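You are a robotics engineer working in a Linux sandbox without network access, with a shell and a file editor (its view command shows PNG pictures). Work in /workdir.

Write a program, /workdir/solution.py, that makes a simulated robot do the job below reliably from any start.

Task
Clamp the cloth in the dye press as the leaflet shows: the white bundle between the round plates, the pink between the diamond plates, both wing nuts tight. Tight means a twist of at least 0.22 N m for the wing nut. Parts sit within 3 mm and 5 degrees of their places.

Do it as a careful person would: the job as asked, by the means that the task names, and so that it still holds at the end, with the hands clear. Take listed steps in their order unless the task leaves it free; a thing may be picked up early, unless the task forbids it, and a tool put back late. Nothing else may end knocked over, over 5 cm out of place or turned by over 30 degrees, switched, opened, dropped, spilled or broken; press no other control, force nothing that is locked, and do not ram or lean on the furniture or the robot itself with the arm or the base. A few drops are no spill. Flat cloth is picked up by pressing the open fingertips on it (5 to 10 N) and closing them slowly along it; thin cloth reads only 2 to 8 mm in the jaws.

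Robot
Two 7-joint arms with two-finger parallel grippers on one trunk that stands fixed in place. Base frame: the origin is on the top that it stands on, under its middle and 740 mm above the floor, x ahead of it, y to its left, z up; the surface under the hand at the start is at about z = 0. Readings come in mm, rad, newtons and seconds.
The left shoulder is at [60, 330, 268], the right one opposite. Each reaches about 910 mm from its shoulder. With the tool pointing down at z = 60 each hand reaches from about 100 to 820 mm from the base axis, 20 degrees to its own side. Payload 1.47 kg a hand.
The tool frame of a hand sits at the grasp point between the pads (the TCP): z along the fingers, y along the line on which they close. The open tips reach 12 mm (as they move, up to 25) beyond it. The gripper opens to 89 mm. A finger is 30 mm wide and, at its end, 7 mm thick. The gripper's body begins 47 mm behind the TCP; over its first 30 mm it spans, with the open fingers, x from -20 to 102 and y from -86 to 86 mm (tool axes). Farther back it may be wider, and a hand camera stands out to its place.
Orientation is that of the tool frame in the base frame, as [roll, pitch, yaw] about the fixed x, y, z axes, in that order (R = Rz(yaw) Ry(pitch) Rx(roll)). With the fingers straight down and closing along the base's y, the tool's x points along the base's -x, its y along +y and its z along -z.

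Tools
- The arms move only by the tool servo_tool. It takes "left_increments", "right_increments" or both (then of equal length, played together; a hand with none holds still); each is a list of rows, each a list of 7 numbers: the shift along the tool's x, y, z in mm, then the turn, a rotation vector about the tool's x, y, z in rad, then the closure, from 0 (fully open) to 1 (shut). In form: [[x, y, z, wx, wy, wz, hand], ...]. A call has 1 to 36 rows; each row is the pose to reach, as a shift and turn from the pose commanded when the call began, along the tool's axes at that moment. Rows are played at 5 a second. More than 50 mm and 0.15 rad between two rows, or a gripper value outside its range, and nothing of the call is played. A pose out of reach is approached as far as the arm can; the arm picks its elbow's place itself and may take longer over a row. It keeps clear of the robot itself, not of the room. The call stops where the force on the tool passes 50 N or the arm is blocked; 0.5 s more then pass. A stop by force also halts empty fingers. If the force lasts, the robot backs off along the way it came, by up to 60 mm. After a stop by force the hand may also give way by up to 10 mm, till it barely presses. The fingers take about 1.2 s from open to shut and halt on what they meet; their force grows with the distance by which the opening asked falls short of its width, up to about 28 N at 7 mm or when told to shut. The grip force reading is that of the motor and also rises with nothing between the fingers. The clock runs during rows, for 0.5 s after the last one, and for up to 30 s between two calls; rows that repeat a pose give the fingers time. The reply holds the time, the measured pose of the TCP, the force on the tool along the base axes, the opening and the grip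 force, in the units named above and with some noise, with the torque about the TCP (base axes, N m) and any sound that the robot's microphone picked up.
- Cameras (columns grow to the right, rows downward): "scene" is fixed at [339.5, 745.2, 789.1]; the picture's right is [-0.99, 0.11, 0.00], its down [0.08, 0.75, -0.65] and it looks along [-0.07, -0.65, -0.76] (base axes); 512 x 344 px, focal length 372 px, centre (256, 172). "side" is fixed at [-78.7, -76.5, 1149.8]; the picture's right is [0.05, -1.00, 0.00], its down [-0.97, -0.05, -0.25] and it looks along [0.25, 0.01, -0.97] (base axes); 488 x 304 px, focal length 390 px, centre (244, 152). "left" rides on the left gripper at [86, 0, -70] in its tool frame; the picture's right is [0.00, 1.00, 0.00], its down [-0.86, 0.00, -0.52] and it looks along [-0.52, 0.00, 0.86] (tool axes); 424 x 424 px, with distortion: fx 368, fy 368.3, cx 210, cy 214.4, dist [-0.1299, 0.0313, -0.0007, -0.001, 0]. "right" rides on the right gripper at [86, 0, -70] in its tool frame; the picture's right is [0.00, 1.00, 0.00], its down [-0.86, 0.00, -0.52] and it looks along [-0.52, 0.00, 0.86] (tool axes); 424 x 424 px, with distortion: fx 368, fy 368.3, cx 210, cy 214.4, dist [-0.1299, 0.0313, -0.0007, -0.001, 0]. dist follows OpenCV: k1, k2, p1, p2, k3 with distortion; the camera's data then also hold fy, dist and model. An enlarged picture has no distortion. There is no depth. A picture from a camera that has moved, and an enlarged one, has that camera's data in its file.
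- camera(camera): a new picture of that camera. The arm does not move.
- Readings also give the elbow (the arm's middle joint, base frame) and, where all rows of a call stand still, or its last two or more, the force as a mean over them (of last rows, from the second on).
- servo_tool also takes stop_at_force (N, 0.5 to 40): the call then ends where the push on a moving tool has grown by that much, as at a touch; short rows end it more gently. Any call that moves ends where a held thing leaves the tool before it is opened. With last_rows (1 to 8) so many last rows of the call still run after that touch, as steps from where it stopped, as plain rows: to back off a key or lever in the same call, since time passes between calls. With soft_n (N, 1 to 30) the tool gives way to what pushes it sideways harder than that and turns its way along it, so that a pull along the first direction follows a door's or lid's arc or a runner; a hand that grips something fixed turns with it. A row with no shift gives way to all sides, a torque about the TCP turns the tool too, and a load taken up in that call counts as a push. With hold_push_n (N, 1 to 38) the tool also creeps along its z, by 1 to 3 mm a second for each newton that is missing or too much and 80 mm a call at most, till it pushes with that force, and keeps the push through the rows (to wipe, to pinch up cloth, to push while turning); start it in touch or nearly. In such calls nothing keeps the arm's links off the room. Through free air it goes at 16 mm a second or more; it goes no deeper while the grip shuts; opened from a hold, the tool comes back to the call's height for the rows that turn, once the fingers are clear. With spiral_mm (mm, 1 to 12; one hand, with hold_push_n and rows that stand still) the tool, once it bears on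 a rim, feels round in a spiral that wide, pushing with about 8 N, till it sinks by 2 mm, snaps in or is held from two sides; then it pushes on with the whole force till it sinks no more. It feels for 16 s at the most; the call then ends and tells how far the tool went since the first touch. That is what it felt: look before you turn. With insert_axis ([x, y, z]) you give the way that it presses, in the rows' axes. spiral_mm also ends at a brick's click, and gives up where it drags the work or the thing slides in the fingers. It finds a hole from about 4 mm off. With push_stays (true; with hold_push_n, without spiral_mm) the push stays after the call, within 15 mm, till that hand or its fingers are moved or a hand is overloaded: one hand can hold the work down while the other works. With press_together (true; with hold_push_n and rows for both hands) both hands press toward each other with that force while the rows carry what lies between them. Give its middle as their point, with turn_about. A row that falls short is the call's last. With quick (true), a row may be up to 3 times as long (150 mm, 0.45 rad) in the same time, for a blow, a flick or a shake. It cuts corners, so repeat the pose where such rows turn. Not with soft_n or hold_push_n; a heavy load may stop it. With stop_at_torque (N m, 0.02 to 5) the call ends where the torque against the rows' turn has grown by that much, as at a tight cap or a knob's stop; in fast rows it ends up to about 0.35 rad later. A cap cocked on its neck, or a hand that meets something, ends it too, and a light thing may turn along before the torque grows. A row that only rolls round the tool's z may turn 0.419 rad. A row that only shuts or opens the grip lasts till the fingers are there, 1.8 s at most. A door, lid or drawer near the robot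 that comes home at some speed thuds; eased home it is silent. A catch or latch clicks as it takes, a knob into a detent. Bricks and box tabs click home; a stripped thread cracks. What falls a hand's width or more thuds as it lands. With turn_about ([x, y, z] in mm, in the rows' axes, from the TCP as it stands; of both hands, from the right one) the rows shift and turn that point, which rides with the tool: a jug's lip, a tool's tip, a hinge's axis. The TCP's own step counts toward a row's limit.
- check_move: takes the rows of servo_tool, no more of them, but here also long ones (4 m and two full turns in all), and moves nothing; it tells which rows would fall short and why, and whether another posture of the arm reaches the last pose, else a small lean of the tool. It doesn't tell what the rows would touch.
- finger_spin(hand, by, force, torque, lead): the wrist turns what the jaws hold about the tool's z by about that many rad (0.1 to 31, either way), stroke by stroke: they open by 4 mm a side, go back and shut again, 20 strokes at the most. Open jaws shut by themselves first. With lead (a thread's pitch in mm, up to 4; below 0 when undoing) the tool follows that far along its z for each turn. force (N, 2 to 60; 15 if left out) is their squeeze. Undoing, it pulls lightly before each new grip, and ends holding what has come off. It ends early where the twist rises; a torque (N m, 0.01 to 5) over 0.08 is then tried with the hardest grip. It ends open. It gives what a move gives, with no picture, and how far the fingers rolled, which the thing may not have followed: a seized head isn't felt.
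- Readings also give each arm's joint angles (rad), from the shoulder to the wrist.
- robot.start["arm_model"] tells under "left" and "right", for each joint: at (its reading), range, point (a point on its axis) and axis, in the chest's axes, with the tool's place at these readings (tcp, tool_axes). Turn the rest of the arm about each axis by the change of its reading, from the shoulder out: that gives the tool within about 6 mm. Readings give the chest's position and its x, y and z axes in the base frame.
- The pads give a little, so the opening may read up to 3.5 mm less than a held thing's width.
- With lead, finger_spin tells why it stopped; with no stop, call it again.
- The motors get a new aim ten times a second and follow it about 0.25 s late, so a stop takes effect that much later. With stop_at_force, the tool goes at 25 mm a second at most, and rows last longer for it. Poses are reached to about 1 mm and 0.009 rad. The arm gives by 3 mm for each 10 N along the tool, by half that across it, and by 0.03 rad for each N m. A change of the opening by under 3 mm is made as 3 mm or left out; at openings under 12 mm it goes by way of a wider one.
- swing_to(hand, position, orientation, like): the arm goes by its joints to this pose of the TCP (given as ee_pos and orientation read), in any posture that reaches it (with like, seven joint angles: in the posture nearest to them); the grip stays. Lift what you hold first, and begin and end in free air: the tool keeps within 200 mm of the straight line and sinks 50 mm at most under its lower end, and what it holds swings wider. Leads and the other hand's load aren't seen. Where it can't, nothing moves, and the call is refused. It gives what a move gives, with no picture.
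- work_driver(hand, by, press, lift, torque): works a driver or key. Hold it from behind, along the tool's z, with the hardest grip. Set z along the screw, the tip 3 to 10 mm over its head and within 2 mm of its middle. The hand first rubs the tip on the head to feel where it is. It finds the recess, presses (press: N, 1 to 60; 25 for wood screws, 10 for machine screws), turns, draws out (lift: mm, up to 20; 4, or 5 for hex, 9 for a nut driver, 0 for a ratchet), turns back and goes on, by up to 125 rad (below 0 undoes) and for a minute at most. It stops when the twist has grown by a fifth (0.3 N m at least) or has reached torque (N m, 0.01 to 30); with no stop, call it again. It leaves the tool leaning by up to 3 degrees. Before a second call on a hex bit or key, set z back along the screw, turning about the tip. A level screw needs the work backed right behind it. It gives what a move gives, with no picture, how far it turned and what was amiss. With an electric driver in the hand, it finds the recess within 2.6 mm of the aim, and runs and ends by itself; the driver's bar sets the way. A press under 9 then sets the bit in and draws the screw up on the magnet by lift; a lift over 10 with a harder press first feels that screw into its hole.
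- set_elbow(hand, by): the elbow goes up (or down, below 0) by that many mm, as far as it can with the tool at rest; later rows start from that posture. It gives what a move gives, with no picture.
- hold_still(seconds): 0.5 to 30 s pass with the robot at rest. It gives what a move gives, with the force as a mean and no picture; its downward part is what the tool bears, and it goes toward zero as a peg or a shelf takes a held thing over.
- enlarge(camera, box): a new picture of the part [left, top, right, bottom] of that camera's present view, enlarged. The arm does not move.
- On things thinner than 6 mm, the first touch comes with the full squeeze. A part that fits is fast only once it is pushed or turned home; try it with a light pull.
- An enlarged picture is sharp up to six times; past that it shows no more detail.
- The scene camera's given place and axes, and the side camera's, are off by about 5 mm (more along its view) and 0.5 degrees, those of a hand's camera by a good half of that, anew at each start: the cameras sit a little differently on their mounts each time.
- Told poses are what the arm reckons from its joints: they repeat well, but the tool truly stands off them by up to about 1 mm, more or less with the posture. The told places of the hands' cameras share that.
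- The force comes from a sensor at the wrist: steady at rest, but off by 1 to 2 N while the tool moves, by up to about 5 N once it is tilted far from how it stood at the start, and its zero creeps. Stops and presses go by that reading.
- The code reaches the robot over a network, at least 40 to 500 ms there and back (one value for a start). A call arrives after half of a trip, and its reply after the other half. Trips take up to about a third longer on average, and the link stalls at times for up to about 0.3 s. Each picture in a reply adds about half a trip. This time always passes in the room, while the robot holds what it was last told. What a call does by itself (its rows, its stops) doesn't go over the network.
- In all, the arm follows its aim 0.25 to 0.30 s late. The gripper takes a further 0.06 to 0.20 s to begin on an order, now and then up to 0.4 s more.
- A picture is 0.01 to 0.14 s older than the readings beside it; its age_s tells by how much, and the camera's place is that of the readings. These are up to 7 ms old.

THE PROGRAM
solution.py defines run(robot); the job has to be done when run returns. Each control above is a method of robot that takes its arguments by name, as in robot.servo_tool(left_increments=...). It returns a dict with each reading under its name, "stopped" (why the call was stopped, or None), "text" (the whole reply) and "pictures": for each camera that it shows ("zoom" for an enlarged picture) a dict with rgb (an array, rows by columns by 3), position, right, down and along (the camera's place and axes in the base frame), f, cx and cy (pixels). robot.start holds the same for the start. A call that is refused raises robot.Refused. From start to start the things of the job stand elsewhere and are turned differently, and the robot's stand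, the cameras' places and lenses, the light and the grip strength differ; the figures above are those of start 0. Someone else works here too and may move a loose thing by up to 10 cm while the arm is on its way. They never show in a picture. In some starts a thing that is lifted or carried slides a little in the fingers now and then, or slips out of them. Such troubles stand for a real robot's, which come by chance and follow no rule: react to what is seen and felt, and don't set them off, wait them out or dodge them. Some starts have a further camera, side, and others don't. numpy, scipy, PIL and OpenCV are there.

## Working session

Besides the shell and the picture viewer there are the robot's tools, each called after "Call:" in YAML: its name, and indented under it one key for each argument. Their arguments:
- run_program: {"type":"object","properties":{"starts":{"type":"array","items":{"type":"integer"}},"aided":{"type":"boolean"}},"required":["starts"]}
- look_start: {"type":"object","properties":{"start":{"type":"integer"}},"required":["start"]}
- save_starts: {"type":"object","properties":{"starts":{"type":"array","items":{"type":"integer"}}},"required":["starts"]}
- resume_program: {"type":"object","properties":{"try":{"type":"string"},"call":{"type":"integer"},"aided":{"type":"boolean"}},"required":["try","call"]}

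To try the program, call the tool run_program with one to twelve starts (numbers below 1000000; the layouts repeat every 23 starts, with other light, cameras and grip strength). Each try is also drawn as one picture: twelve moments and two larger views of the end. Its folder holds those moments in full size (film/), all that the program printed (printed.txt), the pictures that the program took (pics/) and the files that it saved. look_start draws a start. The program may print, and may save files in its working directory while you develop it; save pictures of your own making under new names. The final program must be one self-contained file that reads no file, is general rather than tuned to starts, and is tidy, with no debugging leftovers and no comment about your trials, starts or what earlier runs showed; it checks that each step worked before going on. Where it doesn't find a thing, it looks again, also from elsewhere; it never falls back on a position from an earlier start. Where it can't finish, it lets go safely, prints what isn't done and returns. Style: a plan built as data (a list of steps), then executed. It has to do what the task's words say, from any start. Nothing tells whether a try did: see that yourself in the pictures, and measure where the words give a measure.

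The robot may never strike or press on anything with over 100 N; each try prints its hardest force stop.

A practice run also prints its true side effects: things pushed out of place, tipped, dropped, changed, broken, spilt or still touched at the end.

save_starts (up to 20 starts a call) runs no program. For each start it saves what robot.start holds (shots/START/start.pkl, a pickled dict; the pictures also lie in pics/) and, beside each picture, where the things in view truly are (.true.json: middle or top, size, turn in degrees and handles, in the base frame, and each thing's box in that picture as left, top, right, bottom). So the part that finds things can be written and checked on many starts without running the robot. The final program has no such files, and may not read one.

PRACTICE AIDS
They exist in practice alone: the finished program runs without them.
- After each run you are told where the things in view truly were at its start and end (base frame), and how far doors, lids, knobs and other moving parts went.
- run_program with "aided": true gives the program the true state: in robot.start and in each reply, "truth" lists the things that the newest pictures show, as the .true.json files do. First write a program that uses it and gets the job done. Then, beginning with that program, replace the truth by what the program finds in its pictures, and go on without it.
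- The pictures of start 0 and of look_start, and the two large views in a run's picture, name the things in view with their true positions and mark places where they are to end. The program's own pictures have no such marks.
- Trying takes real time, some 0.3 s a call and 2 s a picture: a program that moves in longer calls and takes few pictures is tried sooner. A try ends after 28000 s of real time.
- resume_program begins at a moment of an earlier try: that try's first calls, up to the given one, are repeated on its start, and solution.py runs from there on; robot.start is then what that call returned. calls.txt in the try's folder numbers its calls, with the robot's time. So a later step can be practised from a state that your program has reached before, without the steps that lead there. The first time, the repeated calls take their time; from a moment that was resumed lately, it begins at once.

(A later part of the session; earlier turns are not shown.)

```bash
cd /workdir && cat src/a_head.py src/b_vision.py | cut -c1-200 | head -c 29000
```

```text
"""Clamp two cloth bundles in the dye press, in the order of the leaflet.

Lengths are in mm, angles in rad. A part's pose is a 4x4 matrix with its origin in the middle of the
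part's underside and x along its length. A hand's pose is [x, y, z, yaw, tilt]: yaw is the heading of
its camera, and tilt turns it about the line on which the jaws close, lifting the camera's side.
"""
from contextlib import suppress
from dataclasses import dataclass
from functools import lru_cache
from itertools import islice, product

import cv2
import numpy as np
from scipy import ndimage
from scipy.optimize import least_squares
from scipy.spatial.transform import Rotation

PI = np.pi

# The press and its surroundings
BASE_TOP = 11.0
STUD_TOP = 118.0
STUD_OFFSET = 68.0
THREAD_START = 110.0
THREAD_PITCH = 1.25
NUT_SEAT = 103.0
SNUG_TORQUE = 0.14
TIGHT_TORQUE = 0.33     # 0.22 N m, and a margin for friction and the sensor
MAT_SQUARE = 50.0
LEAFLET_SIZE = (193.0, 420.0, 265.0)
CLUTTER_HEIGHT = 86.0

# The robot
SHOULDERS = {"left": np.array([60.0, 330.0, 268.0]), "right": np.array([60.0, -330.0, 268.0])}
POST_TOP = 108.0
CAMERA_PLACE = (86.0, 0.0, -70.0)
FULL_GAP = 88.9
PAD_HALF_WIDTH = 15.5
TRAVEL_HEIGHT = 168.0


class Trouble(Exception):
    """A move or a check went wrong; the step may be tried again."""


# ---------------------------------------------------------------------------------------- geometry

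def shift(x=0.0, y=0.0, z=0.0):
    matrix = np.eye(4)
    matrix[:3, 3] = x, y, z
    return matrix


def turn(axis, angle):
    i, j = {"x": (1, 2), "y": (2, 0), "z": (0, 1)}[axis]
    matrix = np.eye(4)
    matrix[i, i] = matrix[j, j] = np.cos(angle)
    matrix[j, i], matrix[i, j] = np.sin(angle), -np.sin(angle)
    return matrix


def flat_pose(x, y, yaw, z=0.0):
    return shift(x, y, z) @ turn("z", yaw)


def apply(matrix, points):
    return np.asarray(points, float) @ matrix[:3, :3].T + matrix[:3, 3]


def heading(matrix):
    return np.arctan2(matrix[1, 0], matrix[0, 0])


def wrap(value, period=2 * PI):
    return (value + period / 2) % period - period / 2


def distance(a, b):
    """Distance between two points as seen from above."""
    return float(np.hypot(a[0] - b[0], a[1] - b[1]))


def hand_frame(pose):
    return flat_pose(pose[0], pose[1], pose[3], pose[2]) @ turn("y", PI + pose[4])


def hand_pose(frame):
    return np.array([*frame[:3, 3], np.arctan2(-frame[0, 1], frame[1, 1]), np.arctan2(frame[2, 0], -frame[2, 2])])


def moved(pose, ahead=0.0, left=0.0, up=0.0, yaw=0.0):
    """A hand's pose shifted along and across its heading and upward, and turned."""
    c, s = np.cos(pose[3]), np.sin(pose[3])
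    return pose + np.array([ahead * c - left * s, ahead * s + left * c, up, yaw, 0.0])


def at_height(pose, z):
    return moved(pose, up=z - pose[2])


def backed_off(pose, by):
    """A hand's pose drawn back along its fingers."""
    return moved(pose, ahead=by * np.sin(pose[4]), up=by * np.cos(pose[4]))


def tip_reach(gap):
    """How far the fingertips reach beyond the TCP at this opening."""
    return float(np.sqrt(54.7 ** 2 - (gap / 2 - 9.3) ** 2) - 29.6)


def box_points(xs, ys, zs, spacing=1000.0):
    axes = [np.linspace(low, high, int(np.ceil(abs(high - low) / spacing)) + 1) for low, high in (xs, ys, zs)]
    return np.stack(np.meshgrid(*axes), -1).reshape(-1, 3)


def finger_boxes(gap, side):
    tip, inner = tip_reach(gap), side * gap / 2
    return [((-16, 16), (inner, inner + side * 8), (tip - 42, tip)),
            ((-14, 14), (inner, inner + side * 16), (tip - 56, tip - 9))]


def finger_points(gap, side):
    return np.vstack([box_points(*box) for box in finger_boxes(gap, side)])


def arc(radius, start=0.0, end=360.0, x=0.0, y=0.0):
    angles = np.radians(np.linspace(start, end, int(abs(end - start) / 12) + 2))
    return np.c_[x + radius * np.cos(angles), y + radius * np.sin(angles)]


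def both_halves(half):
    return np.vstack([half, -half])


def rounded_rectangle(length, width, radius):
    x, y = length / 2 - radius, width / 2 - radius
    return both_halves(np.vstack([arc(radius, -90, 0, x, -y), arc(radius, 0, 90, x, y)]))


class Shape:
    """A solid made of prisms, each given as (outlines, bottom, top, pose)."""

    def __init__(self, spacing, *prisms):
        self.faces, walls, points, tangents = [], [], [], []
        for outlines, bottom, top, pose in prisms:
            lower, upper = ([apply(pose, np.c_[o, np.full(len(o), z)]) for o in outlines] for z in (bottom, top))
            self.faces += [lower, upper]
            walls += [np.stack([a, np.roll(a, -1, 0), np.roll(b, -1, 0), b], 1) for a, b in zip(lower, upper)]
            for loop in lower + upper:
                sides = np.roll(loop, -1, 0) - loop
                lengths = np.linalg.norm(sides, axis=1)
                ends = np.cumsum(lengths)
                along = np.arange(spacing / 2, ends[-1], spacing)
                side = np.searchsorted(ends, along)
                tangents.append(sides[side] / lengths[side, None])
                points.append(loop[side] + tangents[-1] * (along - ends[side] + lengths[side])[:, None])
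        self.walls, self.points, self.tangents = np.vstack(walls), np.vstack(points), np.vstack(tangents)

    def silhouette(self, project, size):
        """The pixels that the solid covers; project takes its points to pixels."""
        def fixed_point(points):
            pixels = np.clip(project(points.reshape(-1, 3)), -4000, 4000)
            return np.round(pixels * 16).astype(np.int32).reshape(*points.shape[:-1], 2)

        mask = np.zeros(size, np.uint8)
        for face in self.faces:
            cv2.fillPoly(mask, [fixed_point(loop) for loop in face], 1, shift=4)
        for wall in fixed_point(self.walls):
            cv2.fillConvexPoly(mask, wall, 1, shift=4)
        return mask


def slab(spacing, height, *outlines):
    return Shape(spacing, (outlines, 0.0, height, np.eye(4)))


# ------------------------------------------------------------------------------------------- parts

@dataclass(frozen=True, eq=False)
class Kind:
    name: str
    colour: str
    shape: Shape
    length: float
    width: float
    height: float
    holes: int
    pivot: float = 0.0      # height at which a small part is held to stand it up from its side


STUD_HOLES = arc(4.75, x=STUD_OFFSET), arc(4.75, x=-STUD_OFFSET)
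PLATE_END = arc(12, -90, 90, STUD_OFFSET)
ROUND_OUTLINE = both_halves(np.vstack([PLATE_END, arc(26, 27.5, 152.5)]))
DIAMOND_OUTLINE = both_halves(np.vstack([PLATE_END, [(17, 12), (0, 27), (-17, 12)]]))
WING = np.array([(7, 3), (14, 5.5), (19.3, 12.6), (18, 19), (16.5, 20), (12.4, 20), (10.6, 19), (6.5, 11.8)])
NUT_SHAPE = Shape(0.8, ((arc(7.8), arc(4.1)), 0, 12, np.eye(4)), ((WING, WING * [-1, 1]), -2, 2, turn("x", PI / 2)))
BUNDLE_SHAPE = Shape(2, ((rounded_rectangle(87.3, 54.2, 1.5),), 0.6, 16.6, np.eye(4)))
BASE_SHAPE = Shape(3, ((rounded_rectangle(190, 80, 10),), BASE_TOP - 0.5, BASE_TOP, np.eye(4)))

BASE = Kind("dye press base", "any", BASE_SHAPE, 190, 80, BASE_TOP, 0)
STUD = Kind("stud", "any", slab(3, STUD_TOP, arc(4.5)), 9, 9, STUD_TOP, 0)
ROUND = Kind("round plate", "orange", slab(1.5, 9, ROUND_OUTLINE, *STUD_HOLES), 158, 52, 9, 2)
DIAMOND = Kind("diamond plate", "green", slab(1.5, 9, DIAMOND_OUTLINE, *STUD_HOLES), 158, 54, 9, 2)
WHITE = Kind("white bundle", "grey", BUNDLE_SHAPE, 88, 54, 18, 0)
PINK = Kind("pink bundle", "pink", BUNDLE_SHAPE, 88, 54, 18, 0)
BAR = Kind("clamp bar", "brown", slab(1.5, 12, rounded_rectangle(170, 32, 6), *STUD_HOLES), 170, 32, 12, 2)
WASHER = Kind("washer", "black", slab(0.8, 8, arc(11.9), arc(4.4)), 24, 24, 8, 1, pivot=4.0)
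NUT = Kind("wing nut", "brass", NUT_SHAPE, 39, 16, 20, 1, pivot=13.5)


ON_ITS_SIDE, ON_ITS_WINGS = PI / 2, 2.215      # how far a small part's axis is from upright when it has toppled


def toppled(kind, pitch=ON_ITS_SIDE, roll=0.0):
    """The pose of a small part that lies on the mat with its pivot above the origin."""
    pose = turn("x", pitch) @ turn("z", roll) @ shift(z=-kind.pivot)
    return shift(z=-apply(pose, kind.shape.points)[:, 2].min()) @ pose


@dataclass(eq=False)
class Thing:
    kind: Kind
    pose: np.ndarray
    score: float = 1.0

    @property
    def middle(self):
        return apply(self.pose, [0, 0, self.kind.height / 2])

    @property
    def points(self):
        return apply(self.pose, self.kind.shape.points)

    @property
    def upright(self):
        return self.pose[2, 2] > 0.998

    @property
    def pitch(self):
        return float(np.arccos(np.clip(self.pose[2, 2], -1, 1)))

    @property
    def on_mat(self):
        """Whether it lies on the mat in one of the usual ways."""
        return self.points[:, 2].min() < 2 and (self.upright or self.kind.pivot > 0 and self.pitch > ON_ITS_SIDE - 0.01)

    def settled(self):
        """How it is likely to lie once it is let go on the mat."""
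        pose = turn("z", heading(self.pose))
        if self.kind.pivot and self.pitch > 1.3:
            pitch = ON_ITS_WINGS if self.kind is NUT and self.pitch > 2 else ON_ITS_SIDE
            pose = turn("z", np.arctan2(self.pose[0, 2], -self.pose[1, 2])) @ toppled(self.kind, pitch)
        return Thing(self.kind, shift(*(self.middle - Thing(self.kind, pose).middle)[:2]) @ pose)


# ------------------------------------------------------------------------------------------ seeing

def sample(image, pixels, outside=0.0):
    """Interpolated values of an image at an (n, m, 2) array of pixels."""
    return cv2.remap(image, pixels.astype(np.float32), None, cv2.INTER_LINEAR,
                     borderMode=cv2.BORDER_CONSTANT, borderValue=outside)


def disc(radius):
    size = 2 * int(round(radius)) + 1
    return cv2.getStructuringElement(cv2.MORPH_ELLIPSE, (size, size))


def camera_frame(picture):
    frame = shift(*picture["position"])
    axes = np.column_stack([picture["right"], picture["down"], picture["along"]])
    frame[:3, :3] = Rotation.from_matrix(axes).as_matrix()
    return frame


def nudged(pose, change, axes=np.eye(3)):
    """A pose shifted by change[:3] and turned about its origin by change[3:], along the given axes."""
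    result = pose.copy()
    result[:3, :3] = Rotation.from_rotvec(axes @ change[3:6]).as_matrix() @ pose[:3, :3]
    result[:3, 3] += axes @ change[:3]
    return result


class Camera:
    """Where a camera sits on its carrier, and how the blue mat looks to it."""

    def __init__(self, mount):
        self.told_mount = self.mount = mount
        self.mat_colours = []
        self.grid_sightings = []

    def mat_colour(self, tones):
        blue = (tones[..., 1] - tones[..., 0] > 0.22) & (tones[..., 1] > 0.05) & (tones[..., 2] > 4.0)
        if blue.mean() > 0.2:
            self.mat_colours.append(np.median(tones[blue], axis=0))
            return np.r_[np.median(self.mat_colours, axis=0)[:2], self.mat_colours[-1][2]]
        return np.median(self.mat_colours or [(-0.27, 0.19, 4.8)], axis=0)

    def calibrate(self, view):
        """Refine the mount so that the mat's lines make one square grid in all views so far."""
        pixels = view.grid_pixels()
        if len(pixels) < 300:
            return
        self.grid_sightings.append((view.carrier, view.rays(pixels[::len(pixels) // 500 + 1])))
        if len(self.grid_sightings) < 3:
            return

        def mount(x):
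            return nudged(self.told_mount, x[:6] * [1, 1, 1, 0.002, 0.002, 0.002])

        def on_mat(x):
            points = [hit_plane(carrier @ mount(x), rays, 0.0) for carrier, rays in self.grid_sightings]
            return apply(flat_pose(x[6], x[7], x[8] * 0.002), np.vstack(points))[:, :2]

        def misfit(x):
            off = wrap(on_mat(x), MAT_SQUARE)
            return np.r_[np.where(abs(off[:, 0]) < abs(off[:, 1]), off[:, 0], off[:, 1]), 0.05 * x[:6]]

        x = np.zeros(9)
        x[6:8] = -np.angle(np.exp(2j * PI * on_mat(x) / MAT_SQUARE).mean(0)) * MAT_SQUARE / (2 * PI)
        for scale in (3.0, 0.5):
            x = least_squares(misfit, x, loss="cauchy", f_scale=scale, max_nfev=40).x
        log('calib', len(self.grid_sightings), np.round(x, 2), np.median(abs(misfit(x))))  #D
        if np.median(abs(misfit(x))) < 0.8:
            self.mount = mount(x)


def hit_plane(frame, rays, z):
    directions = rays @ frame[:3, :3].T
    return frame[:3, 3] + directions * ((z - frame[2, 3]) / np.minimum(directions[:, 2:], -1e-3))


def sort_colours(red, blue, light):
    """Masks of the colours that matter, from the logarithms of red and blue over green, and of brightness."""
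    warm = red - blue
    mat = (warm < -0.25) & (red > -0.55) & (red < -0.08) & (blue > 0.04) & (light > -1.15)
    reddish = (warm > 0.14) & (red > 0.04) & (blue < -0.05)
    masks = {
        "mat": mat,
        "any": ~mat & (light > -0.7),
        "grey": (abs(red) < 0.16) & (abs(blue) < 0.16) & (abs(warm) < 0.25) & (light > -1.0),
        "orange": reddish & ((light > -0.3) | (blue < -1.25 * red)),
        "brown": reddish & (light < 0.15) & (blue > -1.25 * red),
        "green": (red < -0.06) & (blue < -0.08),
        "pink": (red > 0.16) & (blue > -0.2 * red),
        "brass": (blue < -0.16) & (red > -0.15) & (red < -0.75 * blue),
        "black": (light < -0.15) & ~mat & (abs(red) < 0.22) & (blue > -0.2),
    }
    patches, count = ndimage.label(masks["brass"] | masks["grey"] & (light > -0.3))
    glaring = ndimage.mean(masks["brass"], patches, np.arange(count + 1)) > 0.15
    masks["brass"] |= glaring[patches]
    return {name: mask.astype(np.uint8) for name, mask in masks.items()}


class View:
    """A picture, the camera's place when it was taken, and its pixels sorted by colour."""

    def __init__(self, picture, camera, carrier=np.eye(4), gap=None):
        self.camera, self.carrier = camera, carrier
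        self.focal = np.array([picture["f"], picture.get("fy", picture["f"])], float)
        self.centre = np.array([picture["cx"], picture["cy"]], float) - 0.5
        self.lens = np.array(picture.get("dist", np.zeros(5)), float)
        self.rgb = cv2.GaussianBlur(np.asarray(picture["rgb"], np.float32), (0, 0), 0.8)
        self.size = self.rgb.shape[:2]
        self.hidden = np.zeros(self.size, np.uint8)
        logs = np.log(self.rgb + 8)
        tones = np.dstack([logs[..., 0] - logs[..., 1], logs[..., 2] - logs[..., 1], logs.mean(2)])
        grey = camera.mat_colour(tones) + [0.3, -0.23, 0.0]
        red, blue, light = np.moveaxis(tones - grey, 2, 0).astype(np.float32)
        self.warmth = red - blue
        self.colours = sort_colours(red, blue, light)
        if gap is not None:
            for side in (-1, 1):
                self.hide(cv2.dilate(self.hull(apply(carrier, finger_points(gap, side))), disc(3)))

    @property
    def frame(self):
        return self.carrier @ self.camera.mount

    def hide(self, mask):
        self.hidden = self.hidden | mask
        self.colours = {name: colour & (1 - mask) for name, colour in self.colours.items()}

    def project(self, points):
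        frame = self.frame
        local = (np.asarray(points, float) - frame[:3, 3]) @ frame[:3, :3]
        x, y = np.moveaxis(local[..., :2] / np.maximum(local[..., 2:], 1.0), -1, 0)
        k1, k2, p1, p2, _ = self.lens
        r2 = np.minimum(x * x + y * y, 1.5)
        scale = 1 + k1 * r2 + k2 * r2 * r2 + 2 * p1 * np.clip(y, -1, 1) + 2 * p2 * np.clip(x, -1, 1)
        return np.stack([x * scale + p2 * r2, y * scale + p1 * r2], -1) * self.focal + self.centre

    def rays(self, pixels):
        plain = ((np.asarray(pixels, float) - self.centre) / self.focal).reshape(-1, 1, 2)
        plain = cv2.undistortPoints(plain, np.eye(3), self.lens).reshape(-1, 2)
        return np.c_[plain, np.ones(len(plain))]

    def pixels_per_mm(self, point):
        return self.focal[0] / max((point - self.frame[:3, 3]) @ self.frame[:3, 2], 1.0)

    def shows(self, points):
        return sample(self.hidden, self.project(points)[None], outside=1)[0] == 0

    def hull(self, points):
        corners = cv2.convexHull(np.clip(np.round(self.project(points)), -4000, 4000).astype(np.int32))
        return cv2.fillConvexPoly(np.zeros(self.size, np.uint8), corners, 1)

    def silhouette(self, shape, pose, scale=1):
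        size = self.size[0] * scale, self.size[1] * scale
        return shape.silhouette(lambda points: self.project(apply(pose, points)) * scale, size)

    def grid_pixels(self):
        """Points along the middle of the mat's pale lines."""
        image = np.log(self.rgb[..., :2].mean(2) + 4)
        gx, gy, xx, xy, yy = (ndimage.gaussian_filter(image, 1.3, order=order, truncate=6)
                              for order in ((0, 1), (1, 0), (0, 2), (1, 1), (2, 0)))
        across = (xx + yy) / 2 - np.hypot((xx - yy) / 2, xy)
        angle = 0.5 * np.arctan2(2 * xy, xx - yy) + PI / 2
        offset = -(gx * np.cos(angle) + gy * np.sin(angle)) / np.minimum(across, -1e-9)
        mat = cv2.erode(cv2.morphologyEx(self.colours["mat"], cv2.MORPH_CLOSE, disc(2)), disc(5))
        ridge = (mat > 0) & (across < -0.008) & (abs(offset) < 0.55) & (abs(xx + yy - across) < -0.3 * across)
        rows, columns = np.nonzero(ridge)
        return np.c_[columns + (offset * np.cos(angle))[ridge], rows + (offset * np.sin(angle))[ridge]]


def find_edges(view, kind, pose, reach):
    """Match a part's outline to the picture's edges, up to reach pixels away.

    Gives the outline's visible points, their outward normals, the matched pixels and the edges' strengths.
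    """
    shape = kind.shape
    pixels = view.project(apply(pose, shape.points))
    along = view.project(apply(pose, shape.points + 0.1 * shape.tangents)) - pixels
    normals = along[:, ::-1] * [1, -1] / np.maximum(np.linalg.norm(along, axis=1, keepdims=True), 1e-9)
    ahead, behind = sample(view.silhouette(shape, pose, 2), 2 * np.stack([pixels + normals, pixels - normals]))
    keep = (ahead != behind) & view.shows(apply(pose, shape.points))
    keep &= np.all((pixels > 4) & (pixels < np.array(view.size[::-1]) - 5), axis=1)
    normals = np.where((ahead > behind)[:, None], -normals, normals)[keep]
    if not keep.any():
        return shape.points[keep], normals, pixels[keep], np.zeros(0)
    steps = np.arange(-reach - 2, reach + 3)
    lines = pixels[keep, None] + steps[:, None] * normals[:, None]
    rgb = sample(view.rgb, lines)
    own = sample(view.colours[kind.colour].astype(np.float32), lines)
    covered = sample(view.hidden, lines, outside=1)
    contrast = np.linalg.norm(rgb[:, 3:-1] - rgb[:, 1:-3], axis=2)
    strength = contrast / (contrast + 15) * own[:, :-4] * (1 - 0.7 * own[:, 4:]) * (1 - covered[:, 4:])
    best = np.argmax(strength * (1 - 0.3 * (steps[2:-2] / reach) ** 2), axis=1)
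    index = np.arange(len(best))
    before, peak, after = (contrast[index, np.clip(best + k, 0, 2 * reach)] for k in (-1, 0, 1))
    fraction = np.clip(0.5 * (after - before) / np.maximum(2 * peak - before - after, 1e-3), -1, 1)
    found = pixels[keep] + (best - reach + fraction)[:, None] * normals
    return shape.points[keep], normals, found, strength[index, best]


ON_A_PLANE = (20, 20, 0, 0, 0, 0.5)


def fit(views, kind, start, freedom=ON_A_PLANE, search=6.0, axes=np.eye(3)):
    """Fit a part's pose to pictures; freedom is how far it may shift along and turn about the axes.

    Gives the pose and the share of the visible outline that lies on edges.
    """
    freedom = np.array(freedom, float)
    x, support = np.zeros(6), 0.0

    def pose_at(y):
        return nudged(start, y * freedom, axes)

    def offsets(y, matches):
        pose = pose_at(y)
        return np.concatenate([((view.project(apply(pose, points)) - found) * normals).sum(1)
                               for view, (points, normals, found, _) in zip(views, matches)])

    widest = search * max(view.pixels_per_mm(start[:3, 3]) for view in views)
    for share in (1.0, 0.7, 0.4, 0.2, 0.0, 0.0):
        reach = int(np.clip(widest * share, 3, 60))
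        matches = [find_edges(view, kind, pose_at(x), reach) for view in views]
        strength = np.concatenate([match[3] for match in matches])
        if (strength > 0.08).sum() < 12:
            return pose_at(x), 0.0
        for _ in range(3):
            errors = offsets(x, matches)
            slopes = np.column_stack([(offsets(x + 1e-3 * step, matches) - errors) / 1e-3 for step in np.eye(6)])
            weights = strength * (strength > 0.08) / (1 + (errors / (0.3 * reach)) ** 2)
            weights *= 150 / weights.sum()
            x -= np.linalg.solve(slopes.T * weights @ slopes + np.eye(6), slopes.T * weights @ errors + x)
        support = np.mean((abs(offsets(x, matches)) < 1.8) & (strength > 0.08))
    return pose_at(x), float(support)


def likeness(view, kind, pose):
    """How well a part's colour fills its outline and stops there (up to 1), and the share of mat round it."""
    inside = view.silhouette(kind.shape, pose)
    width = np.clip(3 * view.pixels_per_mm(pose[:3, 3]), 3, 12)
    ring = (cv2.dilate(inside, disc(width + 1)) > cv2.dilate(inside, disc(1))) & (view.hidden == 0)
    core = (cv2.erode(inside, disc(1)) > 0) & (view.hidden == 0)
    if core.sum() < 8 or ring.sum() < 8:
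        return 0.0, 0.0
    own = view.colours[kind.colour]
    return float(own[core].mean() - own[ring].mean()), float(view.colours["mat"][ring].mean())


class Chart:
    """A raster over the table."""

    def __init__(self, cell, low=(-140, -840), high=(760, 840)):
        self.cell, self.low = cell, np.array(low, float)
        self.xy = np.stack(np.meshgrid(*(np.arange(a, b, cell, dtype=float) for a, b in zip(low, high))), -1)
        self.size = self.xy.shape[:2]

    def pixels(self, points):
        return (points[..., :2] - self.low) / self.cell

    def points(self, z):
        return np.dstack([self.xy, np.full(self.size, z)])

    def footprint(self, shape, pose):
        return shape.silhouette(lambda points: self.pixels(apply(pose, points)), self.size)

    def cells(self, points):
        columns, rows = np.moveaxis(np.round(self.pixels(points)).astype(int), -1, 0)
        return np.clip(rows, 0, self.size[0] - 1), np.clip(columns, 0, self.size[1] - 1)

    def read(self, raster, points):
        return raster[self.cells(points)]


def footprint_matches(view, mask, height, kernels, least):
    """Places where the mask, seen from above, best matches one of the kernels, each with that kernel's index."""
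    rows, columns = np.nonzero(mask[::3, ::3])
    if len(rows) < 4:
        return []
    spread = np.clip(hit_plane(view.frame, view.rays(3 * np.c_[columns, rows]), height)[:, :2], (-140, -840), (720, 840))
    margin = 1.5 * len(kernels[0])
    chart = Chart(3, spread.min(0) - margin, spread.max(0) + margin)
    above = sample(mask + np.float32(0.4) * view.hidden, view.project(chart.points(height)), outside=0.4)
    scores = np.array([cv2.filter2D(above, -1, kernel.astype(np.float32)) for kernel in kernels])
    best = scores.max(axis=0)
    peaks = sorted(np.argwhere((best > least) & (best == cv2.dilate(best, disc(7)))), key=lambda p: -best[tuple(p)])
    return [(np.r_[chart.xy[row, column], height], scores[:, row, column].argmax()) for row, column in peaks[:6]]


def large_part_guesses(view, kind, mask):
    radius = 3 * int(kind.length / 6 + 7)
    stencil = Chart(3, (-radius, -radius), (radius + 1, radius + 1))
    yaws, kernels = np.arange(0, PI, PI / 24), []
    for yaw in yaws:
        inside = stencil.footprint(kind.shape, turn("z", yaw))
        core, ring = cv2.erode(inside, disc(1)), cv2.dilate(inside, disc(3)) - inside
        kernels.append(core / core.sum() - ring / ring.sum())
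    for place, index in footprint_matches(view, mask, kind.height, kernels, 0.52):
        yield [flat_pose(*place[:2], yaws[index])]


def small_part_guesses(view, kind, mask):
    """For each spot of about the right size, the likeliest ways in which a small part may stand or lie."""
    yaws = np.arange(0, 2 * PI, PI / 9)
    if kind is NUT:
        families = [(np.eye(4), yaws[:9]), (toppled(kind, ON_ITS_WINGS), yaws)]
        families += [(toppled(kind, roll=roll), yaws) for roll in (0.0, -0.32, 0.32)]
    else:
        families = [(np.eye(4), yaws[:1]), (toppled(kind), yaws[:9])]
    away = np.linalg.norm(Chart(3, (-30, -30), (31, 31)).xy, axis=2)
    core, ring = away < 11, (away > kind.length / 2 + 4) & (away < kind.length / 2 + 11)

    def centroid(pixels):
        rows, columns = np.nonzero(pixels)
        return hit_plane(view.frame, view.rays([columns.mean(), rows.mean()]), 8.0)[0] if len(rows) else place

    for place, _ in footprint_matches(view, mask, 8.0, [core / core.sum() - ring / ring.sum()], 0.3):
        spot = mask & view.hull(place + np.pad(arc(kind.length / 2 + 6), ((0, 0), (0, 1))))
        middle = centroid(spot)

        def centred(pose):
            pose = shift(*middle[:2]) @ pose
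            return shift(*(middle - centroid(view.silhouette(kind.shape, pose)))) @ pose

        def overlap(pose):
            drawn = view.silhouette(kind.shape, pose)
            return np.count_nonzero(drawn & spot) / np.count_nonzero(drawn | spot)

        if spot.sum() > 20:
            yield [max((centred(turn("z", yaw) @ rest) for yaw in turns), key=overlap) for rest, turns in families]


def detect(view, kind, ignore=0):
    """The things of one kind that lie on the mat in this view, outside the pixels to ignore."""
    mask = view.colours[kind.colour] & (1 - ignore)
    things = []
    for guesses in (small_part_guesses if kind.pivot else large_part_guesses)(view, kind, mask):
        tried = []
        for guess in guesses:
            pose, support = fit([view], kind, guess, search=3.0 if kind.pivot else 7.0)
            filled, on_mat = likeness(view, kind, pose)
            seen = view.shows(apply(pose, kind.shape.points)).mean()
            if on_mat > 0.25 and seen > (0.9 if kind.pivot else 0.7):
                unlikely = kind is WASHER and pose[2, 2] < 0.7
                tried.append(Thing(kind, pose, (filled + support) / 2 - 0.3 * (1 - seen) - 0.07 * unlikely))
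        things += sorted(tried, key=lambda thing: -thing.score)[:1]
    return [thing for thing in things if thing.score > 0.68]


class Hunt:
    """The search of several views for a part that may lie in any way, among things already known."""
    CELL = 2.5

    def __init__(self, views, kind, known):
        self.views, self.kind, self.clues = views, kind, []
        self.studs = [thing.middle for thing in known if thing.kind is STUD]
        for view in views:
            own = view.colours[kind.colour] > 0
            covered, explained = view.hidden > 0, np.zeros(view.size, bool)
            for thing in sorted(known, key=lambda thing: thing.middle[2]):
                inside = view.silhouette(thing.kind.shape, thing.pose)
                alike = own[inside > 0].sum() > 0.3 * inside.sum()
                explained[(cv2.dilate(inside, disc(3)) if alike else inside) > 0] = alike
                covered |= (inside > 0) & (thing.middle[2] > 22)
            self.clues.append((own & ~explained, own & explained, covered & ~own))

    def agreement(self, pose):
        """How well the part, at this pose, accounts for the pixels of its colour that nothing else explains."""
        matched = total = 0.0
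        for view, (new, shared, covered) in zip(self.views, self.clues):
            inside = view.silhouette(self.kind.shape, pose)
            near = cv2.dilate(inside, disc(10)) > inside
            inside = inside > 0
            matched += new[inside].sum() + 0.5 * shared[inside].sum()
            total += inside.sum() - 0.3 * shared[inside].sum() - 0.8 * covered[inside].sum() + new[near].sum()
        return matched / max(total, 1.0)

    def likelihood(self, points):
        """For each point, how much it looks like a piece of the part from all sides."""
        possible, evidence = 1.0, 0.0
        for view, (new, shared, covered) in zip(self.views, self.clues):
            pixels = view.project(points)
            allowed, seen = (cv2.dilate(np.float32(image), disc(1)) for image in (new | shared | covered, new + 0.4 * shared))
            possible *= 0.3 + 0.7 * sample(allowed, pixels, outside=1.0)
            evidence += sample(seen, pixels)
        return possible * evidence / len(self.views)

    def guesses(self, place, floor):
        """Likely poses near a place, by a random search; floor gives the height of what is known at any point."""
        chart = Chart(self.CELL, place[:2] - 190, place[:2] + 190)
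        ground = floor(chart.xy) - 2
        field = np.dstack([self.likelihood(chart.points(z)) * (z >= ground) for z in np.arange(0, 150, self.CELL)])
        field = np.pad(field.transpose(1, 0, 2), 1)
        origin = np.r_[chart.low, 0] - self.CELL
        half = np.array([self.kind.length, self.kind.width, self.kind.height]) / 2
        edge = self.kind.shape.points[::len(self.kind.shape.points) // 70] - [0, 0, half[2]]
        probes = np.vstack([edge * (1 - 1 / half), edge * (1
```

```bash
cd /workdir && cat src/a_head.py src/b_vision.py | cut -c1-200 | tail -c +29001
```

```text
 + 6 / half)])
        weights = np.repeat([1.0, -0.6], len(edge))
        random = np.random.default_rng(0)

        def scores(values, middles, turns):
            points = middles[:, None] + np.einsum("nij,pj->npi", turns.as_matrix(), probes)
            cells = np.clip(np.round((points - origin) / self.CELL).astype(int), 0, np.array(field.shape) - 1)
            return values[tuple(np.moveaxis(cells, 2, 0))] @ weights

        coarse, fine = (ndimage.gaussian_filter(field, sigma) for sigma in (1.2, 0.5))
        labels, count = ndimage.label(coarse > 0.55 * coarse.max())
        sizes = ndimage.sum(coarse ** 2, labels, np.arange(1, count + 1))
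        for label in np.repeat(np.argsort(-sizes)[:3] + 1, 3):
            middles = origin + self.CELL * random.choice(np.argwhere(labels == label), 3000)
            angles = random.uniform(-PI, PI, (3000, 3))
            angles[:, :2] *= random.uniform(0, 1, (3000, 2)) ** 3
            turns = Rotation.from_euler("xyz", angles)
            for spread in np.geomspace(7.0, 0.5, 14):
                best = np.repeat(np.argsort(-scores(coarse if spread > 2 else fine, middles, turns))[:40], 20)
                steps = spread * random.normal(size=(800, 6)) * random.uniform(size=(800, 1))
                middles = middles[best] + steps[:, :3]
                turns = turns[best] * Rotation.from_rotvec(steps[:, 3:] / half[[1, 0, 0]])
            best = int(np.argmax(scores(fine, middles, turns)))
            pose = shift(*middles[best])
            pose[:3, :3] = turns[best].as_matrix()
            yield pose @ turn("x", PI * (pose[2, 2] < 0 and self.kind is not NUT)) @ shift(z=-half[2])

    def refined(self, poses, freedom, search=3.0):
        poses = poses + [fit(self.views, self.kind, pose, freedom, search)[0] for pose in poses]
        return [Thing(self.kind, pose, self.agreement(pose)) for pose in poses]

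    def could_lie(self, thing, floor):
        """Whether a part may be like this: on the mat only where that is free, high up only on the press."""
        if thing.on_mat:
            return np.mean(floor(thing.points) == BASE_TOP) < 0.3
        return thing.points[:, 2].min() < 25 or any(distance(thing.middle, stud) < 90 for stud in self.studs)

    def find(self, place, floor):
        """The part, or None. It is taken to lie plainly on the mat unless another pose fits clearly better."""
        things = self.refined([thing.pose for view in self.views for thing in detect(view, self.kind)], ON_A_PLANE)
        if all(thing.score < 0.8 or not self.could_lie(thing, floor) for thing in things):
            things += self.refined(list(self.guesses(place, floor)), (3, 3, 3, 0.1, 0.1, 0.1))
            unrolled = [shift(*thing.middle) @ turn("z", heading(thing.pose)) @ turn("y", -np.arcsin(thing.pose[2, 0]))
                        @ shift(z=-self.kind.height / 2) for thing in sorted(things, key=lambda thing: -thing.score)[:12:2]]
            things += self.refined(unrolled, (10, 10, 10, 0.1, 0.1, 0.1), 8.0)
        things = [thing for thing in things if self.could_lie(thing, floor)]
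        best = max(things, key=lambda thing: thing.score + 0.08 * thing.on_mat, default=None)
        for t in sorted(things, key=lambda t: -t.score)[:3] + [best] * bool(best): log('  hunt', t.kind.name, np.round(t.middle, 1), np.round(Rotation.from_matrix(t.pose[:3, :3]).as_euler('xyz', degre
        for view in self.views * bool(best): draw(view, 'hunt', best.points)  #D
        if best is None or best.score < 0.45:
            return None
        return Thing(self.kind, best.settled().pose, best.score) if best.on_mat and best.upright else best


def match_curves(view, curves, search):
    """The level shift, up to search, that lays curves best on the picture's edges, and how well (up to 1)."""
    points = np.vstack([(curve[1:] + curve[:-1]) / 2 for curve in curves])
    along = np.vstack([np.diff(view.project(curve), axis=0) for curve in curves])
    normals = along[:, ::-1] * [1, -1] / np.linalg.norm(along, axis=1, keepdims=True)
    scale = view.pixels_per_mm(points[0])
    offset = np.zeros(3)
    for radius, step, blur in ((search, 0.3, max(0.2 * scale, 0.5)), (0.5, 0.05, 0.4)):
        image = cv2.GaussianBlur(view.rgb, (0, 0), blur)
        offsets = offset + box_points((-radius, radius), (-radius, radius), (0, 0), step)
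        pixels = view.project(points + offsets[:, None])
        gx, gy = (sample(cv2.Sobel(image, -1, *order, scale=1 / 8), pixels) for order in ((1, 0), (0, 1)))
        across = np.linalg.norm(gx * normals[:, :1] + gy * normals[:, 1:], axis=2)
        total = np.sqrt((gx ** 2 + gy ** 2).sum(2))
        scores = ((across / (total + 1e-3)) ** 4 * total / (total + 5)).mean(1)
        offset = offsets[np.argmax(scores)]
    log('stud', np.round(offset, 2), round(scores.max(), 2)); draw(view, 'stud', points + offset)  #D
    return offset, scores.max() * (view.shows(points + offset).mean() > 0.9)


def ring(pose, radius, z, start=0.0, end=360.0):
    return apply(pose, np.insert(arc(radius, start, end), 2, z, axis=1))


def find_stud(view, expected, search):
    """The place of a stud's tip near the expected one, by the edges of its end and sides, or None."""
    toward = view.frame[:2, 3] - expected[:2]
    facing = flat_pose(expected[0], expected[1], np.arctan2(toward[1], toward[0]), STUD_TOP)
    curves = [ring(facing, 3.0, 0.0), ring(facing, 4.0, -1.0, 90, 270)]
    curves += [apply(facing, np.linspace((0, side, -1), (0, side, -14), 14)) for side in (-4, 4)]
    offset, score = match_curves(view, curves, search)
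    return facing[:3, 3] + offset if score > 0.36 else None


def washer_shows(view, seat):
    """Whether a washer lies at this pose on the bar: its rim is an edge, and its top is less brown than the bar."""
    _, edge = match_curves(view, [ring(seat, WASHER.width / 2, WASHER.height)], 1.0)
    top = np.vstack([ring(seat, radius, WASHER.height) for radius in (7, 9, 10.5)])
    bar = apply(seat, box_points((-30, -22), (-10, 10), (0, 0), 3))
    top, bar = (np.median(sample(view.warmth, view.project(points)[None])) for points in (top, bar))
    log('WASHER', round(edge, 2), round(top, 2), round(bar, 2))  #D
    return edge + 0.05 > np.clip(top / max(bar, 0.1), 0.35, 0.8)


def centred_on_edges(view, kind, pose, search):
    """A box-like part's pose, shifted so that all its visible edges match, whatever the colours beside them."""
    points = apply(pose, kind.shape.points)
    along = kind.shape.tangents @ pose[:3, :3].T
    facing = (np.cross(along, pose[:3, 2]) * (view.frame[:3, 3] - points)).sum(1) > 25
    visible = (facing | (kind.shape.points[:, 2] > kind.height / 2)) & view.shows(points)
    offset, _ = match_curves(view, np.stack([points - along, points + along], 1)[visible], search)
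    return shift(*offset) @ pose


def centred_on_ends(view, kind, pose):
    """A bundle's pose, shifted lengthwise to where its ends hide the warmer plate under it."""
    camera = apply(np.linalg.inv(pose), view.frame[:3, 3])
    heights, steps, found = kind.shape.points[:, 2], np.linspace(-4, 4, 81), []
    for end in (-kind.length / 2, kind.length / 2):
        z = heights.min() if camera[0] / end > 1 else heights.max()
        edge = box_points((end, end), (-20, 20), (z, z), 1.0)
        if not view.shows(apply(pose, edge)).all():
            return pose
        warmth = sample(view.warmth, view.project(apply(pose, edge + steps[:, None, None] * [1, 0, 0]))).mean(1)
        found.append(steps[np.argmax(end * ndimage.gaussian_filter1d(warmth, 5, order=1, mode="nearest"))])
    return pose @ shift(np.mean(found))


def centred_on_hole(view, kind, pose):
    """A plate's or the bar's pose, shifted so that the rim of its hole nearer the camera matches."""
    hole = min((pose @ shift(x) for x in (-STUD_OFFSET, STUD_OFFSET)), key=lambda at: distance(at[:3, 3], view.frame[:3, 3]))
    offset, score = match_curves(view, [ring(hole, 4.95, kind.height)], 2.5)
    return shift(*offset) @ pose if score > 0.5 else pose


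def find_leaflet(chart, bare):
    """The pose of the middle of the leaflet's front edge, from where the mat is seen to be bare."""
    depth, width, _ = LEAFLET_SIZE
    stencil = Chart(chart.cell, (-280, -280), (281, 281))
    found = []
    for yaw in np.radians(np.arange(-30, 31, 1.5)):
        x, y, _ = np.moveaxis(apply(turn("z", -yaw), stencil.points(0.0)), 2, 0)
        inside = (x > 0) & (x < 0.6 * depth) & (abs(y) < width / 2)
        rim = inside & ((x < 16) | (abs(y) > width / 2 - 16))
        ring = (x > -16) & (x < 0.3 * depth) & (abs(y) < width / 2 + 16) & ~inside
        kernel = ring / ring.sum() - rim / rim.sum() - inside / inside.sum()
        scores = cv2.filter2D(bare.astype(np.float32), -1, kernel.astype(np.float32))
        scores[(chart.xy[..., 0] < 250) | (chart.xy[..., 0] > 620)] = -1
        best = np.unravel_index(np.argmax(scores), scores.shape)
        found.append((scores[best], *chart.xy[best], yaw))
    log('leaflet', np.round(max(found), 2))  #D
    return flat_pose(*max(found)[1:])
```

```bash
cd /workdir && ls runs/039_start125/pics | grep png | sort -n | tr '\n' ' '; cat o.sh; cat tmp/m2.py
```

```text
000_left.png 000_right.png 000_scene.png 000_side.png 009_left.png 014_left.png 019_left.png 023_left.png 028_left.png 035_right.png 040_right.png 045_right.png 049_right.png 055_right.png 064_zoom.png 072_left.png 077_left.png 081_left.png 086_left.png 091_left.png 113_zoom.png 123_left.png 127_zoom.png 149_zoom.png 166_zoom.png 170_left.png 174_zoom.png 181_left.png 184_left.png 196_zoom.png 200_left.png 204_left.png 209_left.png 213_left.png 220_left.png 223_left.png 235_left.png 255_zoom.png 263_right.png 267_right.png 281_zoom.png 286_right.png 290_right.png 294_right.png 298_right.png 305_right.png 308_right.png 320_right.png 335_zoom.png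 339_zoom.png 346_right.png 349_right.png 371_left.png 374_left.png 385_left.png 403_zoom.png 412_right.png 415_right.png 426_right.png 446_zoom.png 450_zoom.png 456_right.png 459_right.png 479_right.png 482_right.png 493_right.png 510_zoom.png 514_zoom.png 521_right.png 524_right.png 547_right.png 550_right.png 561_right.png 579_zoom.png 585_right.png 588_right.png 599_right.png 617_zoom.png 621_zoom.png 627_right.png 631_right.png 635_right.png 639_right.png 644_right.png 657_zoom.png 672_zoom.png 678_right.png 681_zoom.png 696_zoom.png 700_right.png 704_right.png 708_right.png 713_right.png 718_right.png 722_right.png 726_right.png 730_right.png 738_right.png 741_zoom.png 766_right.png 769_zoom.png 798_right.png 801_zoom.png 827_right.png 830_zoom.png 856_right.png 859_zoom.png 886_right.png 889_zoom.png 909_right.png 913_zoom.png 933_right.png 936_zoom.png 962_right.png 966_zoom.png 992_right.png 995_zoom.png 1015_right.png 1019_zoom.png 1041_left.png 1045_left.png 1049_left.png 1053_left.png 1057_left.png 1062_zoom.png 1068_zoom.png 1072_left.png 1076_left.png 1080_left.png 1084_left.png 1105_left.png 1110_left.png 1114_left.png 1118_left.png 1122_left.png 1135_left.png 1139_left.png 1143_left.png 1147_left.png 1151_left.png 1165_left.png 1169_left.png 1173_left.png 1177_left.png 1181_left.png 1208_left.png 1212_zoom.png 1237_left.png 1240_zoom.png 1266_left.png 1269_zoom.png 1295_left.png 1298_zoom.png 1318_left.png 1321_zoom.png 1346_left.png 1350_zoom.png 1375_left.png 1378_zoom.png 1398_left.png 1401_zoom.png 1421_left.png 1424_zoom.png 1443_zoom.png 1450_left.png 1453_zoom.png 1478_left.png 1481_zoom.png 1507_left.png 1510_zoom.png 1536_left.png 1539_zoom.png 1564_left.png 1567_zoom.png 1587_left.png 1590_zoom.png 1616_left.png 1619_zoom.png 1644_left.png 1647_zoom.png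 1667_left.png 1670_zoom.png 1691_left.png 1694_zoom.png 1714_left.png 1717_zoom.png 1738_left.png 1741_zoom.png 1759_zoom.png 1770_right.png 1773_zoom.png 1799_right.png 1802_zoom.png 1828_right.png 1831_zoom.png 1856_right.png 1859_zoom.png 1886_right.png 1889_zoom.png 1915_right.png 1918_zoom.png 1939_right.png 1942_zoom.png 1962_right.png 1965_zoom.png 1992_right.png 1995_zoom.png 2021_right.png 2024_zoom.png 2046_left.png 2050_left.png 2054_left.png 2058_left.png 2062_left.png 2068_zoom.png 2072_left.png 2076_left.png 2080_left.png 2084_left.png 2095_left.png 2099_left.png 2103_left.png 2107_left.png 2111_left.png 2118_zoom.png 2122_left.png 2126_left.png 2130_left.png 2134_left.png 2139_left.png 2144_left.png 2148_left.png 2152_left.png 2173_left.png 2177_left.png 2181_left.png 2185_left.png 2189_left.png 2195_left.png 2198_zoom.png 2223_left.png 2226_zoom.png 2252_left.png 2255_zoom.png 2281_left.png 2284_zoom.png 2309_left.png 2312_zoom.png 2332_left.png 2335_zoom.png 2360_left.png 2365_left.png 2369_left.png 2373_left.png 2377_left.png 2404_left.png 2407_zoom.png 2427_left.png 2430_zoom.png 2450_left.png 2453_zoom.png 2474_left.png 2478_left.png 2482_left.png 2486_left.png 2491_left.png #!/bin/bash
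# o.sh script args : run an offline script from tmp/
s=$1; shift; PYTHONPATH=$PYTHONPATH:/workdir python3 /workdir/tmp/$s.py "$@"
from off import *
import sys
ims=[]
for a in sys.argv[3:]:
    r,s,n=map(int,a.split(','))
    im=cv2.resize(raw((r,s),n)['pic']['rgb'][...,::-1],(424,424)); cv2.putText(im,a,(5,15),0,0.5,(0,255,255)); ims.append(im)
c=int(sys.argv[2])
while len(ims)%c: ims.append(0*ims[0])
cv2.imwrite('/workdir/my/'+sys.argv[1],np.vstack([np.hstack(ims[i:i+c]) for i in range(0,len(ims),c)]))
```

```bash
cd /workdir && cat > tmp/mp.py <<'E'
import sys,cv2,glob,numpy as np
# mp out cols rundir n n n ...
ims=[]
for n in sys.argv[4:]:
    f=[p for p in glob.glob(f'/workdir/runs/{sys.argv[3]}/pics/*.png') if int(p.split('/')[-1].split('_')[0])==int(n)][0]
    im=cv2.resize(cv2.imread(f),(400,400)); cv2.putText(im,f.split('/')[-1],(5,15),0,0.5,(0,255,255)); ims.append(im)
c=int(sys.argv[2])
while len(ims)%c: ims.append(0*ims[0])
cv2.imwrite('/workdir/my/'+sys.argv[1],np.vstack([np.hstack(ims[i:i+c]) for i in range(0,len(ims),c)]))
E
python3 tmp/mp.py a125.png 4 039_start125 657 672 678 681 696 700 708 718 726 738 741 766
```

```text
(no output)
```

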